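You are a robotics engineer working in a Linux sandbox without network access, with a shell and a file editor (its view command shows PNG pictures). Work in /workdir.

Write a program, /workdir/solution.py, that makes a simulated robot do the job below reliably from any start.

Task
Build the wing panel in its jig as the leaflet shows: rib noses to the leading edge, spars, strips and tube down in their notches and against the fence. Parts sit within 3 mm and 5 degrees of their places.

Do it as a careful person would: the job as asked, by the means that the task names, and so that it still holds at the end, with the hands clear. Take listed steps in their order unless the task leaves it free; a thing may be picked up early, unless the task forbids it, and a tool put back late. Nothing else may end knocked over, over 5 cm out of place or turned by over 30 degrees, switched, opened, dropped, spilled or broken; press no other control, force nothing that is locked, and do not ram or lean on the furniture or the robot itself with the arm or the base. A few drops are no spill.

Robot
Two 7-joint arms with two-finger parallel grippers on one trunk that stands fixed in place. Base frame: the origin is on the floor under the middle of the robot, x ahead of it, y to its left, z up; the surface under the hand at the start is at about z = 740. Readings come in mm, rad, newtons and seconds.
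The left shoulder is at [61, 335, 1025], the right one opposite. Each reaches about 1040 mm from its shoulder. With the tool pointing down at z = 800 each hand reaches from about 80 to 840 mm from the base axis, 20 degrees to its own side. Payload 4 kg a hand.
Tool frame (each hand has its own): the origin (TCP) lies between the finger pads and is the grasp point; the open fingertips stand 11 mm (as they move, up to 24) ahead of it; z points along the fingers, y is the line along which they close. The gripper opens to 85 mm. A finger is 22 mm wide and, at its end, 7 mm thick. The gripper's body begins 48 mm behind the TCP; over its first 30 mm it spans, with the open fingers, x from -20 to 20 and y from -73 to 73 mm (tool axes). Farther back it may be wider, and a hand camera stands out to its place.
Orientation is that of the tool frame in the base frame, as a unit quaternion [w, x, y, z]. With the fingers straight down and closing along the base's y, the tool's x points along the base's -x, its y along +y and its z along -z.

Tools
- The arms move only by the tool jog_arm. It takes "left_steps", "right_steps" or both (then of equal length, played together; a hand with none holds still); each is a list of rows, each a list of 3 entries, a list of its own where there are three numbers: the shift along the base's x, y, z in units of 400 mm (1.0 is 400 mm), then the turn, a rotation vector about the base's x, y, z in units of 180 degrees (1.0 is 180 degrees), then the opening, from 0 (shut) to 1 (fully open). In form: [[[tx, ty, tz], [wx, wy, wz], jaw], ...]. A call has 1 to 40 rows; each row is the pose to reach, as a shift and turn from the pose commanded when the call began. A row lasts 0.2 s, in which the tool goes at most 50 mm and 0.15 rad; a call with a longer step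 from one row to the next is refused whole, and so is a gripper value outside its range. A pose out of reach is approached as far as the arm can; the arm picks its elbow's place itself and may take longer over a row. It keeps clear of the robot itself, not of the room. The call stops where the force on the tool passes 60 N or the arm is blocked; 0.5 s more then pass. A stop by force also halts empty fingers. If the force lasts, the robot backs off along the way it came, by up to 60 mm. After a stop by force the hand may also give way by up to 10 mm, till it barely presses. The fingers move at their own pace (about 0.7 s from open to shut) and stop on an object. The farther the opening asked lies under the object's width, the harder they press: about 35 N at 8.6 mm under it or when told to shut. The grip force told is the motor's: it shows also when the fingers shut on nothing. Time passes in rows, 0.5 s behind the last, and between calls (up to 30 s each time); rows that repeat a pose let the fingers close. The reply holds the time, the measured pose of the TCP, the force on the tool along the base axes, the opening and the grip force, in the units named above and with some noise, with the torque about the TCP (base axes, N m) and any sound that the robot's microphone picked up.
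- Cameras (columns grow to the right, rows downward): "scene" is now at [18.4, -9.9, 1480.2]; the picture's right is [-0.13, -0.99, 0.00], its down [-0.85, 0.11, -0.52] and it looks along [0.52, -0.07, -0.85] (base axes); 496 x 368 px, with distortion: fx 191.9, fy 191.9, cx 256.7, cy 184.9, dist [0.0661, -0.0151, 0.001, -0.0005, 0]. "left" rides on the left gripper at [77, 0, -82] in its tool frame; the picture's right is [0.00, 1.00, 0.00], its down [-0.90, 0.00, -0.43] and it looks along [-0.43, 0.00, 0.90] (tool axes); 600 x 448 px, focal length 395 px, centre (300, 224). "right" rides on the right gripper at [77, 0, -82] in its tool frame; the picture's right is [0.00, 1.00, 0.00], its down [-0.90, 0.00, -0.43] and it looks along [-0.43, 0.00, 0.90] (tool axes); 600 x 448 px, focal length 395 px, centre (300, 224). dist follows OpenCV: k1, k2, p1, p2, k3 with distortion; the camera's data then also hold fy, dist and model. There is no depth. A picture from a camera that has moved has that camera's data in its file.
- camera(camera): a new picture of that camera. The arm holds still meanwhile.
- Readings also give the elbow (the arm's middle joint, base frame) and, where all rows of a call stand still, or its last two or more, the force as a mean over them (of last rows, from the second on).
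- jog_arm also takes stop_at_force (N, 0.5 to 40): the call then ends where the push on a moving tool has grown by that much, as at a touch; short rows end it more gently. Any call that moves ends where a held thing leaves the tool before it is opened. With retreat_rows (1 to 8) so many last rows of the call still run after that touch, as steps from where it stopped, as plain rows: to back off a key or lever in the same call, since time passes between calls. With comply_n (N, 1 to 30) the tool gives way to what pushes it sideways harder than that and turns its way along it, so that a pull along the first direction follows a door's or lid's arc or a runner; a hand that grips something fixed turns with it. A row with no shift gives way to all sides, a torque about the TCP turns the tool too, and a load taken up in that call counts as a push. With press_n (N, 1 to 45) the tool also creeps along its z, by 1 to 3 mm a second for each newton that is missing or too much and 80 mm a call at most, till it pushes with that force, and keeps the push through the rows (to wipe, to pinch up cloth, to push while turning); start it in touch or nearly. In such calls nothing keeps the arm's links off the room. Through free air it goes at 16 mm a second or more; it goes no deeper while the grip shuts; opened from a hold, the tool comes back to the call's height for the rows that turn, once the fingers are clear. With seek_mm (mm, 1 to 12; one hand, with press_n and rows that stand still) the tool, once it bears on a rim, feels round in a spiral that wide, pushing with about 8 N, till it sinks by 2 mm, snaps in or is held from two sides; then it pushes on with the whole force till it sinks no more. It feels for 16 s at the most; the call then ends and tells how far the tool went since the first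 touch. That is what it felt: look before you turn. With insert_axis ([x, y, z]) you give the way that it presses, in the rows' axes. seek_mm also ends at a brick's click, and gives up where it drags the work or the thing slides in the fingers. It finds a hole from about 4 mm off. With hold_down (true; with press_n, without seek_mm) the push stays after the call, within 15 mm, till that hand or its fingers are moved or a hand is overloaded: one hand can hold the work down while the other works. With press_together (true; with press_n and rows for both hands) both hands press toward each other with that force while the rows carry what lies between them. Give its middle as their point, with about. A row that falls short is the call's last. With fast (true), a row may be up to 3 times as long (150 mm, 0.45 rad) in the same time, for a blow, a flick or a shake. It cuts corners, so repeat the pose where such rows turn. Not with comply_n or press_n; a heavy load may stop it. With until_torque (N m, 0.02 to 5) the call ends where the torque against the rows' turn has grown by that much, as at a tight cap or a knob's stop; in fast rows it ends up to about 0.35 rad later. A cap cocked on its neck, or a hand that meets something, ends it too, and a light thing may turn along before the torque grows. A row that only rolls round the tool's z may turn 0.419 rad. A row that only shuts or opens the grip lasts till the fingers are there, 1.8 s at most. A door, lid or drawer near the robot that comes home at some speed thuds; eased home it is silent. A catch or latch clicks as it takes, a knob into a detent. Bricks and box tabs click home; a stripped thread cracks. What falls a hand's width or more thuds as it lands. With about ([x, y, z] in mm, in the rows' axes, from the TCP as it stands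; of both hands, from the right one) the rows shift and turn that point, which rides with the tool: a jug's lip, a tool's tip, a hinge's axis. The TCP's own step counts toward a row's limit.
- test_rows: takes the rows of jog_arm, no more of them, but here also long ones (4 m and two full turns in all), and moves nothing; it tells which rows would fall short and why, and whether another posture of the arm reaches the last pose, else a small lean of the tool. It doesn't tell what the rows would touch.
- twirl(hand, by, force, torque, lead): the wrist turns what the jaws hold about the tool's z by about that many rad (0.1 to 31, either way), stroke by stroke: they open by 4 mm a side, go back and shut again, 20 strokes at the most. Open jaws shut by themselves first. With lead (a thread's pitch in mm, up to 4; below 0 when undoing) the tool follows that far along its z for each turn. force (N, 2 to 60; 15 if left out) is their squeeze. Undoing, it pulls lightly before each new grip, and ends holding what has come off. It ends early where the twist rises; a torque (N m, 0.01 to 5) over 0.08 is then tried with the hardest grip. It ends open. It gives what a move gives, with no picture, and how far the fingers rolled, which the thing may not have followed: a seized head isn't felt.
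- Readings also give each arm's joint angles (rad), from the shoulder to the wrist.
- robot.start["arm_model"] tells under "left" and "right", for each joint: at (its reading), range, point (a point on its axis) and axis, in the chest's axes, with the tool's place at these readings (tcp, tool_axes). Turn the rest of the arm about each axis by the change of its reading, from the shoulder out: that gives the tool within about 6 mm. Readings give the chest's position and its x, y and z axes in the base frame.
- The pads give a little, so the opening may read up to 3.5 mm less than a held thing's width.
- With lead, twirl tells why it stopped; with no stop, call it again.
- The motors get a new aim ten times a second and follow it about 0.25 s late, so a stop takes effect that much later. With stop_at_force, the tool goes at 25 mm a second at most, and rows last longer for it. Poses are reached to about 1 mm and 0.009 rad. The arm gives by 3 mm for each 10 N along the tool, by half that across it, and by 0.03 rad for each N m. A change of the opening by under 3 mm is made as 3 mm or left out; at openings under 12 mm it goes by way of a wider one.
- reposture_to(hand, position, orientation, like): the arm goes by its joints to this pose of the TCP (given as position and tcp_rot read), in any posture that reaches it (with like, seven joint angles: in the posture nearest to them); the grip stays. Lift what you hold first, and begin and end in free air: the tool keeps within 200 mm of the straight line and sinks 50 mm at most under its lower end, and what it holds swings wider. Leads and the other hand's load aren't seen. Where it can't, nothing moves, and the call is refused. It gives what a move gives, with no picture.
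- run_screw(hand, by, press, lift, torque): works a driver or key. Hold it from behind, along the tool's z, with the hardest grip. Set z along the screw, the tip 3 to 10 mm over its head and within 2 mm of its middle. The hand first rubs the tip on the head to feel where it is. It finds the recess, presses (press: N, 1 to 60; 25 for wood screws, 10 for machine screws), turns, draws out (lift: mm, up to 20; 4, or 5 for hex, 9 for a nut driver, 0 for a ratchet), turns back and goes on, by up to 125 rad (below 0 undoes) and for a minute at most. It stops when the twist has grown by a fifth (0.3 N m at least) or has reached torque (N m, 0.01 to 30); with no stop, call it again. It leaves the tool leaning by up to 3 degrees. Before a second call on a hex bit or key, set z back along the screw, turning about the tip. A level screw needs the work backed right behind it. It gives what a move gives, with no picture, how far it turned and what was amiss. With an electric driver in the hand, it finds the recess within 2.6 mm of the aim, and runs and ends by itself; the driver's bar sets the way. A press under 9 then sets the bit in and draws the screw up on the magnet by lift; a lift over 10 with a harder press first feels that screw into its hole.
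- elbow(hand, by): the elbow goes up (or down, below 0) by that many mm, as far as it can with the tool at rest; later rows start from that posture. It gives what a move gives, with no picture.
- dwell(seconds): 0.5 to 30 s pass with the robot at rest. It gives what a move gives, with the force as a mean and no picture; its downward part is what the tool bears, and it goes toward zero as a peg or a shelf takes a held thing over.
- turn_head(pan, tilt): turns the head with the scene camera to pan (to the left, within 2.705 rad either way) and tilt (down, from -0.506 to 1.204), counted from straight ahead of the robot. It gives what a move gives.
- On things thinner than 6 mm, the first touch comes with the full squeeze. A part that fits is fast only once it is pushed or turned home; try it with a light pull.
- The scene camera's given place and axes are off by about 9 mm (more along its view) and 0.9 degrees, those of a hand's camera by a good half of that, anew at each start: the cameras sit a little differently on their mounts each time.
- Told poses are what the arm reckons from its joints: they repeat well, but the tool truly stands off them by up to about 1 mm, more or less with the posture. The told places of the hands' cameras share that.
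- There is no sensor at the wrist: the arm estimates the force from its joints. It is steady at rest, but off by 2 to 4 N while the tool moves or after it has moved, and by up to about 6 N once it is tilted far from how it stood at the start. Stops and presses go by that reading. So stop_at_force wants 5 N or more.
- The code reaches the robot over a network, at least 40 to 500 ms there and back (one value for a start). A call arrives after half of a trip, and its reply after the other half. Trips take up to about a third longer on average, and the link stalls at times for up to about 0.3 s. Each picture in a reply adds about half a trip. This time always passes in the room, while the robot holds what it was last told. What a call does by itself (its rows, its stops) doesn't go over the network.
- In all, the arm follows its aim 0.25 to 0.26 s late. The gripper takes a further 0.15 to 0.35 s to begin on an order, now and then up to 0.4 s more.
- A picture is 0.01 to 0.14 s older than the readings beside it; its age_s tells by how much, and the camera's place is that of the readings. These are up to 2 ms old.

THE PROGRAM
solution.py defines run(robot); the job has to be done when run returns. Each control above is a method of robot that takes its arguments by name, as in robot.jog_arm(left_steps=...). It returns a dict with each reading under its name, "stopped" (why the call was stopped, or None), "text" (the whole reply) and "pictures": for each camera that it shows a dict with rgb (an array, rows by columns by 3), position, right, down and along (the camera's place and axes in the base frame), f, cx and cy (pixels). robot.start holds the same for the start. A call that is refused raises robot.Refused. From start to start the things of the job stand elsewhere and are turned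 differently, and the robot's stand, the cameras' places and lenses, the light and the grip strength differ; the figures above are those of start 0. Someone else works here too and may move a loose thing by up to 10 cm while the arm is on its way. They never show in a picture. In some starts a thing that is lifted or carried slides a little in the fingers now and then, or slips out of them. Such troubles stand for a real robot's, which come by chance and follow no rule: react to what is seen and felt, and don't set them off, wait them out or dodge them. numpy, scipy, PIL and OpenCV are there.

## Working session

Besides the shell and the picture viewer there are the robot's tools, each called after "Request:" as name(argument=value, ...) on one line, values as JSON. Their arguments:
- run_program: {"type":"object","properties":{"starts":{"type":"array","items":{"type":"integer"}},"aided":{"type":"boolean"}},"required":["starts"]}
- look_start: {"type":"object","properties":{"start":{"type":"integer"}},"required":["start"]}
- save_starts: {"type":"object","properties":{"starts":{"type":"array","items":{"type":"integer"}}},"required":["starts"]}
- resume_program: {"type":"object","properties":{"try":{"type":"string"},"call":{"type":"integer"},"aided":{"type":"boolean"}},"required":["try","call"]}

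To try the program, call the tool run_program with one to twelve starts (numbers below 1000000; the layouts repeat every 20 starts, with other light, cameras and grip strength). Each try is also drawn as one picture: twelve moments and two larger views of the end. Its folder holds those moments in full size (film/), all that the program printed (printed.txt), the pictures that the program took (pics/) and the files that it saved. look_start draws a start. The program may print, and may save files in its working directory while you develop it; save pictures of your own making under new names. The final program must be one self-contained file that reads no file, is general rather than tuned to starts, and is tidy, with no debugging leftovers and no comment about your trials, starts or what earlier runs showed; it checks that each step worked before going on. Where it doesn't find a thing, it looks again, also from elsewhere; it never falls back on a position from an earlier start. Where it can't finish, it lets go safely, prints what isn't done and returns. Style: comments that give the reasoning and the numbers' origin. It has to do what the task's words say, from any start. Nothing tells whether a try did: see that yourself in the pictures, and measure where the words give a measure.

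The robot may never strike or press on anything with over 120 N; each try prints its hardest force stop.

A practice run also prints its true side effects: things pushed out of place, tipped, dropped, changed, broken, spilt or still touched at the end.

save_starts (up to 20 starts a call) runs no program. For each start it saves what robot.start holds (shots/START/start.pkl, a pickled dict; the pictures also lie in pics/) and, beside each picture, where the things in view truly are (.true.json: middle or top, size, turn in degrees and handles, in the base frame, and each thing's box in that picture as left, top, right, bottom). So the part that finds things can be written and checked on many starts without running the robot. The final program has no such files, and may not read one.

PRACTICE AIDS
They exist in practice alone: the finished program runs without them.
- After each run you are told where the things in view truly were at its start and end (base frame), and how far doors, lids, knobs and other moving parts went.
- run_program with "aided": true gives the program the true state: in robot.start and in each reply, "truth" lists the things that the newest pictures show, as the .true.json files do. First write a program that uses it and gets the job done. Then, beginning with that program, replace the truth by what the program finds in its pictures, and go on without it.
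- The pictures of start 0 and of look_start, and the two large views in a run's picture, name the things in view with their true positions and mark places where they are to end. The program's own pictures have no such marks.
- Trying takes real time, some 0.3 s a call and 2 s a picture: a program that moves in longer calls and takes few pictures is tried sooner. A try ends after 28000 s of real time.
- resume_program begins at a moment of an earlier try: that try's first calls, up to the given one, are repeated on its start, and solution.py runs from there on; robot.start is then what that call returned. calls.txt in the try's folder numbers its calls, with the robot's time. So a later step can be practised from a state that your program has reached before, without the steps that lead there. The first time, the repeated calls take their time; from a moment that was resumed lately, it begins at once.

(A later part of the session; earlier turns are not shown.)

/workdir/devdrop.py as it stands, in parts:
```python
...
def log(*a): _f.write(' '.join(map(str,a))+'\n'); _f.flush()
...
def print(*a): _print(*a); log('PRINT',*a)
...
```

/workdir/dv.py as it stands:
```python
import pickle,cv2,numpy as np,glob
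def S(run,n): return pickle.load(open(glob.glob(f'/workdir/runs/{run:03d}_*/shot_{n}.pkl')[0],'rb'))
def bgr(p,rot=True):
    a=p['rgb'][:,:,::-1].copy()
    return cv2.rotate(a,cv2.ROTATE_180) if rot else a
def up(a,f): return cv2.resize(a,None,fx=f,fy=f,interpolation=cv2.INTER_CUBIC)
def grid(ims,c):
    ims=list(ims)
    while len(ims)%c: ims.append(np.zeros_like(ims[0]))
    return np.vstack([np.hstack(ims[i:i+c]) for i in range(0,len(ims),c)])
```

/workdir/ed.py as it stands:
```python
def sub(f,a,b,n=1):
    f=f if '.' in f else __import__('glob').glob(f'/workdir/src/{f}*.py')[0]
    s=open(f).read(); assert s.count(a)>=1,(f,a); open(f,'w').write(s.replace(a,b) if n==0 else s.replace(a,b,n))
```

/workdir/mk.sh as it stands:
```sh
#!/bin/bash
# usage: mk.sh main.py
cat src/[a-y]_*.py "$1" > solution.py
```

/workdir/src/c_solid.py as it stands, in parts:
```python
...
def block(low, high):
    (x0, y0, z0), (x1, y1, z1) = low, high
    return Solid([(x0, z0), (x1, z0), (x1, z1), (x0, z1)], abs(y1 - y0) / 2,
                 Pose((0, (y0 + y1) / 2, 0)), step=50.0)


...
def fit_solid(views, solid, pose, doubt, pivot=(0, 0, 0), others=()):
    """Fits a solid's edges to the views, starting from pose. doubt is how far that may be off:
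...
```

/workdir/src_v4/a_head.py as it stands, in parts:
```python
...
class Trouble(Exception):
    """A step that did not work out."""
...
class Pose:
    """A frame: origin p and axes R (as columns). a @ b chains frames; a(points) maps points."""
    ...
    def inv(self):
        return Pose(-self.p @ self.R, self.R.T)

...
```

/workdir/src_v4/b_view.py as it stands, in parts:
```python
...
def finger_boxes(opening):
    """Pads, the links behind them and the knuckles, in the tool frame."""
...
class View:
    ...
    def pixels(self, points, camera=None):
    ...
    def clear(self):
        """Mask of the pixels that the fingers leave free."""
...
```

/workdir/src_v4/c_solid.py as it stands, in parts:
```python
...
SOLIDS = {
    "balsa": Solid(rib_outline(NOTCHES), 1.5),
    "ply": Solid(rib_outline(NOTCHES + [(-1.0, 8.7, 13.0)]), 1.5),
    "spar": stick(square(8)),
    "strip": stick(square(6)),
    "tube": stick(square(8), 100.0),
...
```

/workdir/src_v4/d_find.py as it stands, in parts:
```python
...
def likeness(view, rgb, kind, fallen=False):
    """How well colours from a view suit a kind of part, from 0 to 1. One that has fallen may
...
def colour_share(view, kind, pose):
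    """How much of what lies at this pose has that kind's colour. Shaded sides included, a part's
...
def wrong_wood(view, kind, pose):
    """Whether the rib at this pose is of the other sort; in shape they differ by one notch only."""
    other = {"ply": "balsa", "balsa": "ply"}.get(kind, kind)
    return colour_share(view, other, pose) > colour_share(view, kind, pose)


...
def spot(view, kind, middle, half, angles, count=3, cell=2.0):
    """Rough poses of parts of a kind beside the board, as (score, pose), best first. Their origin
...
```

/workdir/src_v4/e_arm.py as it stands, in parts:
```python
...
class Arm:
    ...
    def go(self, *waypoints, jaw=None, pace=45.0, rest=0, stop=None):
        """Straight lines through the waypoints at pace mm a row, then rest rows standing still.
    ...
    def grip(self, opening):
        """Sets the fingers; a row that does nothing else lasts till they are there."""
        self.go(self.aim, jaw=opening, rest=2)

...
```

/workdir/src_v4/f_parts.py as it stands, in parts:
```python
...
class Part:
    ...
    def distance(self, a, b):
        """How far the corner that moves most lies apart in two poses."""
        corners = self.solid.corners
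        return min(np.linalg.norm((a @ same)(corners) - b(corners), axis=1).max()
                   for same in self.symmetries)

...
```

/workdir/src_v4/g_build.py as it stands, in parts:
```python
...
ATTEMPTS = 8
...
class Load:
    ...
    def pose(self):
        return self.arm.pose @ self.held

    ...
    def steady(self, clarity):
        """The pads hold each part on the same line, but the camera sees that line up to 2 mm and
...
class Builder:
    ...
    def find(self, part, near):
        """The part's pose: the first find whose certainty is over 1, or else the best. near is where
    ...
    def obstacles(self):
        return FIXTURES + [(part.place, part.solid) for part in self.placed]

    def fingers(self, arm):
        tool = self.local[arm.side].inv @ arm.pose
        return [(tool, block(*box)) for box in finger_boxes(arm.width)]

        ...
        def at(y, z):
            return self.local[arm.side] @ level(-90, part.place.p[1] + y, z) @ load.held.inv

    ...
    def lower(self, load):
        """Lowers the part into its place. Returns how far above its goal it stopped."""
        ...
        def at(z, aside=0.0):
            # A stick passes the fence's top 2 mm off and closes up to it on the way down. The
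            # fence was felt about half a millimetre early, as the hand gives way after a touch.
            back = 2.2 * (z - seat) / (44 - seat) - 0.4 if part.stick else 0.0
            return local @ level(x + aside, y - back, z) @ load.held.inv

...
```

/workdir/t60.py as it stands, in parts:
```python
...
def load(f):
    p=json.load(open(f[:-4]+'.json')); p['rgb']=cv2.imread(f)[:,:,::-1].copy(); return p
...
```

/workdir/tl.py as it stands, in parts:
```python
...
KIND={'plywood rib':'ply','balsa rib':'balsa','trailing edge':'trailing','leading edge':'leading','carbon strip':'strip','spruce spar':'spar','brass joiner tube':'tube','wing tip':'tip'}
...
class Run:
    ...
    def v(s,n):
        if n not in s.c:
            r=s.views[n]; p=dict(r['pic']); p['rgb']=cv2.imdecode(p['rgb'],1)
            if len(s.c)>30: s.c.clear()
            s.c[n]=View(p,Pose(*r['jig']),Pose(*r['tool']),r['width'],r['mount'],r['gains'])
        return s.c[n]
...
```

View /workdir/v/a.png

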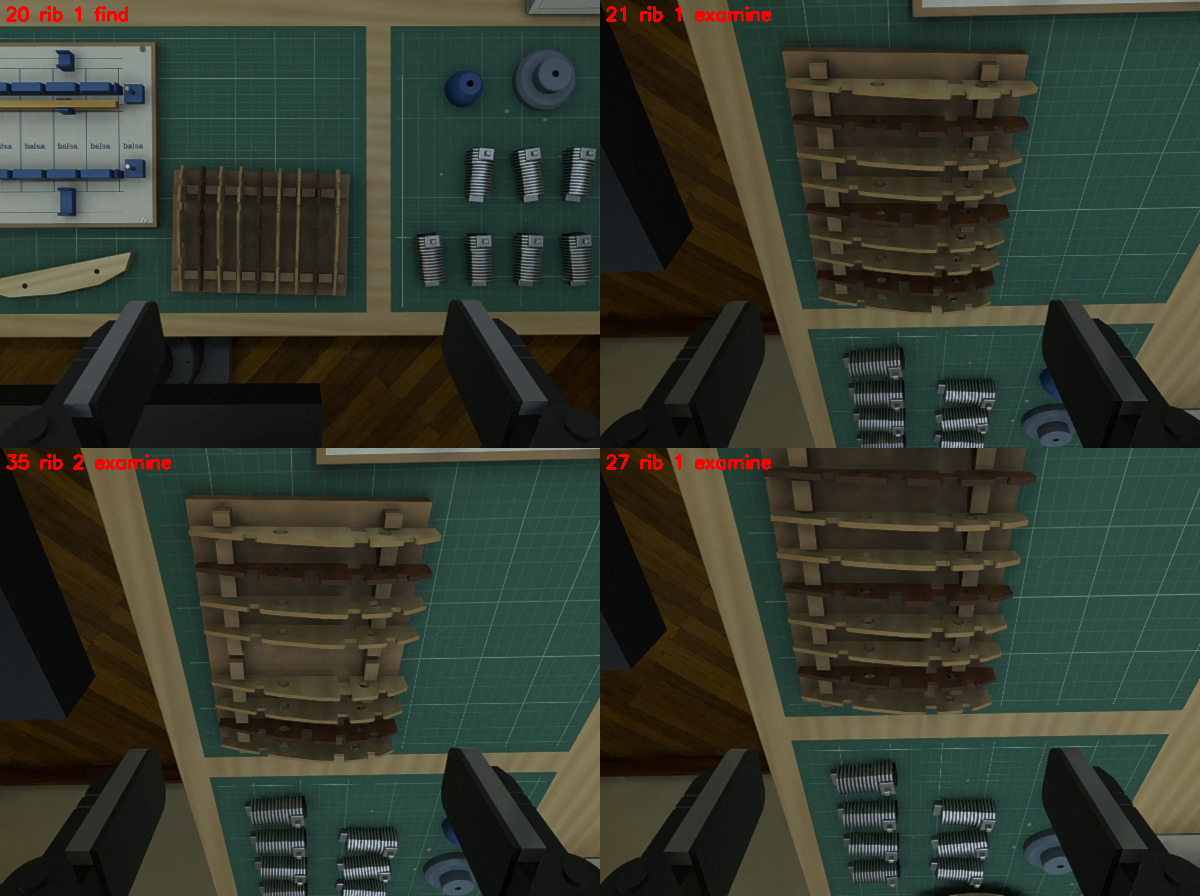

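```bash
cd /workdir && cat > t76.py <<'E'
from tl import *
import sys
def stats(view,kind,pose):
    mask=np.zeros(view.rgb.shape[:2],np.uint8)
    outline=cv2.convexHull(np.rint(view.pixels(pose(SOLIDS[kind].corners))).astype(np.int32))
    c=view.rgb[cv2.fillConvexPoly(mask,outline,1)&view.clear()>0]
    if len(c)<10: return None
    t=np.log(c*view.gains+0.03)
    return np.r_[np.median(t[:,0]-t[:,1]),np.median(t[:,2]-t[:,1]),np.median(t[:,1]),np.percentile(t[:,1],85),likeness(view,c,'ply').mean(),likeness(view,c,'balsa').mean(),f['share'][1]]
out=[]
for pat in sys.argv[1:]:
 for fn in sorted(glob.glob(f'runs/{pat}/data.pkl')):
    r=Run(fn.split('/')[1])
    for f in r.fits:
        if f['kind'] in('ply','balsa') and (f['step']=='examine' and f['share'].sum()>1.0 or f['step']=='measure' and f['others']):
            n=f['views'][0]; v=r.v(n); v.camera=Pose(*f['cams'][0]); P=Pose(*f['pose'])
            c=P((0,0,13.5)); J=Pose(*r.views[n]['jig'])
            T=[(np.linalg.norm(J.inv(t['centre'])-c),KIND[t['name']]) for t in r.views[n]['truth'] or [] if 'rib' in t['name']]
            if not T or min(T)[0]>5: continue
            s=stats(v,f['kind'],P)
            if s is not None: out.append((r.name,f['step'],f['kind'],min(T)[1],s))
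pickle.dump(out,open('wood.pkl','wb'))
for step in('examine','measure'):
  for k in('ply','balsa'):
    A=np.array([o[4] for o in out if o[1]==step and o[3]==k]); print(step,k,len(A)); print(np.percentile(A,[0,1,5,50,95,99,100],axis=0).T)
for o in out:
    if o[2]!=o[3]: print(o)
E
python t76.py '022*' '023*' '024*' '025*' '026*' '027*'
```

```text
examine ply 162
[[ 0.32  0.32  0.33  0.37  0.41  0.43  0.45]
 [-0.38 -0.38 -0.36 -0.32 -0.27 -0.26 -0.25]
 [-1.65 -1.58 -1.55 -1.5  -1.42 -1.4  -1.39]
 [-1.23 -1.22 -1.19 -1.15 -1.1  -1.08 -1.07]
 [ 0.39  0.41  0.43  0.51  0.58  0.59  0.61]
 [ 0.    0.    0.01  0.01  0.01  0.02  0.02]
 [ 0.58  0.62  0.64  0.71  0.78  0.79  0.8 ]]
examine balsa 199
[[ 0.13  0.14  0.16  0.19  0.21  0.25  0.25]
 [-0.35 -0.35 -0.34 -0.32 -0.29 -0.28 -0.28]
 [-0.97 -0.95 -0.86 -0.6  -0.5  -0.47 -0.44]
 [-0.52 -0.51 -0.5  -0.46 -0.38 -0.36 -0.34]
 [ 0.02  0.02  0.03  0.06  0.13  0.21  0.39]
 [ 0.16  0.26  0.47  0.76  0.86  0.88  0.9 ]
 [ 0.32  0.34  0.38  0.48  0.58  0.62  0.63]]
measure ply 165
[[ 0.3   0.32  0.34  0.39  0.43  0.46  0.48]
 [-0.47 -0.46 -0.43 -0.37 -0.27 -0.23 -0.22]
 [-1.27 -1.27 -1.25 -1.16 -1.06 -1.03 -1.02]
 [-0.98 -0.94 -0.9  -0.6  -0.42 -0.39 -0.36]
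 [ 0.13  0.19  0.21  0.34  0.51  0.55  0.57]
 [ 0.    0.    0.    0.    0.01  0.01  0.01]
 [ 0.39  0.4   0.45  0.55  0.7   0.73  0.74]]
measure balsa 194
[[ 0.09  0.09  0.1   0.12  0.14  0.15  0.16]
 [-0.29 -0.29 -0.28 -0.26 -0.24 -0.23 -0.23]
 [-0.48 -0.48 -0.46 -0.41 -0.35 -0.33 -0.31]
 [-0.41 -0.39 -0.37 -0.3  -0.24 -0.22 -0.21]
 [ 0.    0.    0.    0.01  0.01  0.01  0.02]
 [ 0.32  0.35  0.38  0.5   0.58  0.61  0.65]
 [ 0.36  0.43  0.5   0.6   0.71  0.74  0.76]]
('024_start76', 'examine', 'ply', 'balsa', array([ 0.19, -0.33, -0.97, -0.43,  0.14,  0.45,  0.33]))
('024_start76', 'examine', 'ply', 'balsa', array([ 0.2 , -0.32, -0.95, -0.41,  0.17,  0.45,  0.38]))
('027_start141', 'examine', 'ply', 'balsa', array([ 0.25, -0.31, -0.95, -0.51,  0.39,  0.16,  0.34]))
('027_start141', 'measure', 'ply', 'balsa', array([ 0.16, -0.28, -0.41, -0.3 ,  0.02,  0.58,  0.49]))
('027_start141', 'examine', 'ply', 'balsa', array([ 0.23, -0.32, -0.95, -0.49,  0.29,  0.26,  0.34]))
('027_start141', 'measure', 'ply', 'balsa', array([ 0.13, -0.27, -0.35, -0.25,  0.01,  0.55,  0.51]))
```

```bash
cd /workdir && python - <<'E'
from ed import sub
sub('d_','''    """Whether the rib at this pose is of the other sort; in shape they differ by one notch only."""
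    other = {"ply": "balsa", "balsa": "ply"}.get(kind, kind)
    return colour_share(view, other, pose) > colour_share(view, kind, pose)''',
'''    """Whether a rib at this pose is of the other sort; in shape they differ by one notch only. Shaded
    balsa looks like plywood, but its top stays lit, and plywood is nowhere as pale."""
    other = {"ply": "balsa", "balsa": "ply"}.get(kind)
    return other == ("balsa" if colour_share(view, "balsa", pose) > 0.07 else "ply")''')
sub('g_','''            found = spot(view, part.kind, stock.middle, stock.half, angles, max(count, 3))''',
'''            # The dark gaps in the rack may outscore the plywood ribs, so there are spare finds.
            found = spot(view, part.kind, stock.middle, stock.half, angles, 6)''')
sub('g_','''            for score, rough in found[:3]:
                if score > 0.2:''','''            for score, rough in found:
                if score > 0.2:''')
sub('g_','''        if not arm.go(at(9, 28), pace=0.6, stop=5):
            raise Trouble("its end did not meet the fence")
        error = -(part.place.inv @ self.local[arm.side].inv @ load.pose).p[1]
''','''        # The force that the arm reckons may jump by as much as a touch when it sets off, so it
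        # pushes again until it gets no farther.
        errors = [np.inf]
        while len(errors) < 3 or errors[-2] - errors[-1] > 1:
            if not arm.go(at(11, 28), pace=0.6, stop=5):
                raise Trouble("its end did not meet the fence")
            errors.append(-(part.place.inv @ self.local[arm.side].inv @ load.pose).p[1])
        error = (errors[-2] + errors[-1]) / 2
''')
sub('g_','''        tool = self.local[arm.side].inv @ arm.pose
        return [(tool, block(*box)) for box in finger_boxes(arm.width)]''','''        return [(arm.pose, block(*box)) for box in finger_boxes(arm.width)]''')
sub('g_','''        pose, clear = fit_solid([side], part.solid, local.inv @ load.pose,
                                part.doubt(along=0 if part.stick else 4, up=9, pitch=5), load.grip.point,
                                self.obstacles() + self.fingers(arm))
        if wrong_wood(side, part.kind, pose):
            self.failed.append(load.origin)
            raise Trouble("the rib that it holds is of the other wood")
        pose = local @ pose if clear[0] > 0.35 else load.pose
        doubt = part.doubt(along=0 if part.stick else 3, across=2.5, yaw=1)
        pose, clear = fit_solid([own], part.solid, pose, doubt, load.grip.point)
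        load.held = arm.pose.inv @ pose
        if part.kind != "tip":
            load.steady(clear[0])
''','''        side.camera = local @ side.camera
        point, others = load.grip.point, self.obstacles() + self.fingers(arm)
        doubt = part.doubt(along=0 if part.stick else 4, up=9, pitch=5)
        pose, clear = fit_solid([side], part.solid, load.pose, doubt, point, others)
        if wrong_wood(side, part.kind, pose):
            self.failed.append(load.origin)
            raise Trouble("the rib that it holds is of the other wood")
        pose = pose if clear[0] > 0.35 else load.pose
        doubt = part.doubt(along=0 if part.stick else 3, across=2.5, yaw=1)
        pose, clear = fit_solid([own], part.solid, pose, doubt, point)
        if part.kind == "tip":
            # It tapers, so it swings in the pads, and from the side that looks like a droop.
            pose, _ = fit_solid([side, own], part.solid, pose, part.doubt(2, 1, 3, 0, 2, 1), point, others)
        load.held = arm.pose.inv @ pose
        if part.kind != "tip":
            load.steady(clear[0])
''')
sub('g_','''            # A part that misses its slots stands on their rims, 7 mm or more too high.
            if self.lower(load) < 4:''','''            # A part that misses its slots stands on their rims, 7 mm or more too high. The tip is
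            # let go when it is only 3 mm down its pegs.
            if self.lower(load) < (2.2 if load.part.kind == "tip" else 4):''')
sub('g_','''        for attempt in range(ATTEMPTS):
            try:
                near = self.find(part, near)
                # The first look may have been a poor one, or it may have fallen into its place.
                # A hunt is up to 1.5 mm off, so one that stays near the limit gets the benefit.
                if part.distance(near, part.place) < 2.3 + 0.25 * attempt:
                    return
''','''        leeway = 2.0
        for _ in range(ATTEMPTS):
            try:
                near = self.find(part, near)
                # The first look may have been a poor one, or it may have fallen into its place.
                # A hunt is up to 1.5 mm off, so one that stays near the limit gets the benefit.
                off = part.distance(near, part.place)
                if off < leeway:
                    return
                leeway += 0.75 * (off < 4)
''')
E
python - <<'E'
import re,glob
# distances of hunts that were accepted
for f in sorted(glob.glob('/workdir/runs/02[2347]*/log.txt')):
    L=open(f).read().split('\n')
    for i,l in enumerate(L):
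        if 'UNSEATED' in l:
            print(f.split('/')[-2],l.strip(),'|',re.sub(r'\s+',' ',L[i-2])[12:90],'|',[re.sub(r'\s+',' ',k)[5:80] for k in L[i:i+60] if 'FIND' in k][:1])
E
```

```text
022_start45 UNSEATED | 2.47 [ 0.42 -0.3 -2.47 0.05 0.08 -0.04] [0.8, 0.4, 3.1] 6.0 T[ 0.8 -0.4 2.4] y | []
022_start46 UNSEATED | .63 [ 0.12 -0.64 1.63 -0.23 -0. -0.1 ] [0.5, 2.4, 1.3] 8.0 T[-0.4 -0.1 -3. ] y | []
022_start46 UNSEATED | .66 [-0.16 -0.67 17.87 -0.04 0.08 -0.04] [2.3, 1.6, 2.1] 26.8  | []
022_start54 UNSEATED | 0.78 [ 0.58 -0.57 -0.78 -0.07 -0.16 0.26] [-2.7, 0.0, 1.4] 5.9 T[ 0.1 -1. 0.9] | []
022_start54 UNSEATED | 5.9 [ 0.08 -0.61 -5.9 0.31 -0. -0.06] [-0.5, 0.8, 3.3] 5.9 T[-0.2 -0.9 5.8] y0 | []
022_start55 UNSEATED | 41 -0.15 -0.31 -0.03 -0.01 -0.01] 0.98 | []
022_start55 UNSEATED | 26 0.12 0.16 0.02 -0.09 -0.02] 1.0 | []
022_start55 UNSEATED | 15 -0.23 -0.3 0. 0.05 0. ] 0.99 | []
022_start55 UNSEATED | 4 0.34 0.31 0.01 -0.05 0. ] 0.99 | []
022_start57 UNSEATED | 15 -0.24 -0.07 -0.04 0.02 -0.01] 0.94 | []
022_start57 UNSEATED | 5 -0.03 0.26 0.03 -0.05 -0.01] 1.0 | []
022_start57 UNSEATED | 1.0 [ 0.36 -0.05 -1. -0.59 -0.08 -0.04] [0.0, 0.8, 1.4] 8.0 T[-0. 0.5 -1.2] y0 | []
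022_start57 UNSEATED | 2.02 [ 1.92 0.17 -2.02 -0.16 -0.33 0.31] [0.6, 0.1, 2.5] 6.1 T[0.4 0.3 5.4] y0 | []
022_start58 UNSEATED | 06 -0.01 -0.41 -0.02 0.05 0.01] 0.98 | []
022_start58 UNSEATED | 27 -0.04 0.05 -0.01 -0.03 -0. ] 0.99 | []
022_start59 UNSEATED | 1.09 [ 0.42 -0.18 -1.09 0.08 -0.08 0.09] [-0.7, -1.2, 1.6] 8.1 T[ 2.1 -0.3 1.2 | []
022_start60 UNSEATED | 1.07 [ 0.02 -0.43 -1.07 0.03 -0. 0.05] [-2.9, 0.2, 0.0] 6.1 T[ 0.8 -1.8 0.7] y | []
023_start65 UNSEATED | [172] [ 0. 1.9 -1.02 -0. 0. 0. ] [0.32 1. ] T[ -0.7 -2.4 -19.8] y0 t0 | [' 840 [27, 96, 36, 180, -1, -3] T[-0.9 0.2 -0.6] y-0 t3']
024_start73 UNSEATED rib 6 | [199] [ 1.73 0. -6.49 0. 0.05 0. ] [0.43 0.13] T[-4.6 0.3 14.5] y-0 t1 | [' 1008 [-3, -39, 17, 0, 1, 0] T[-0.5 -0.4 0.4] y-0 t1']
027_start134 UNSEATED wing tip | [107] [ 0.56 0. -2.73 0. -1.39 0. ] [0.21 0.35]  | [' 555 [-5, -178, 26, -1, 0, -34] ']
027_start135 UNSEATED joiner tube | [109] [ 0. -1.71 2.35 0.26 0. 0. ] [0.53 0.56] T[ 1.5 1.5 -2. ] y180 t0 | [' 547 [-1, 116, 22, 180, -2, 0] T[-0.8 2.5 -0.7] y0 t0']
027_start136 UNSEATED wing tip | [106] [0.15 0. 1.3 0. 1.18 0. ] [0.31 0.41]  | [' 557 [0, -181, 24, -1, 0, -39] ']
027_start141 UNSEATED wing tip | [130] [-3.68 0. 5.02 0. 0.26 0. ] [0.39 0.42]  | [' 657 [-4, -182, 27, 0, 0, -1] ']
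027_start141 UNSEATED top spar | [147] [ 0. -2.72 -1.76 -0.24 0. 0. ] [0.85 0.65] T[-1.5 2.5 0.6] y-0 t0 | [' 752 [26, 1, 28, -180, -3, 0] T[1. 1.7 0.4] y180 t0']
```

```bash
cd /workdir && grep -n "fingers(" src/*.py && ./mk.sh dev.py && python -c "import solution; print('ok')" && python -m pyflakes solution.py 2>/dev/null | head
```

```text
src/g_build.py:463:    def fingers(self, arm):
src/g_build.py:531:        point, others = load.grip.point, self.obstacles() + self.fingers(arm)
ok
```

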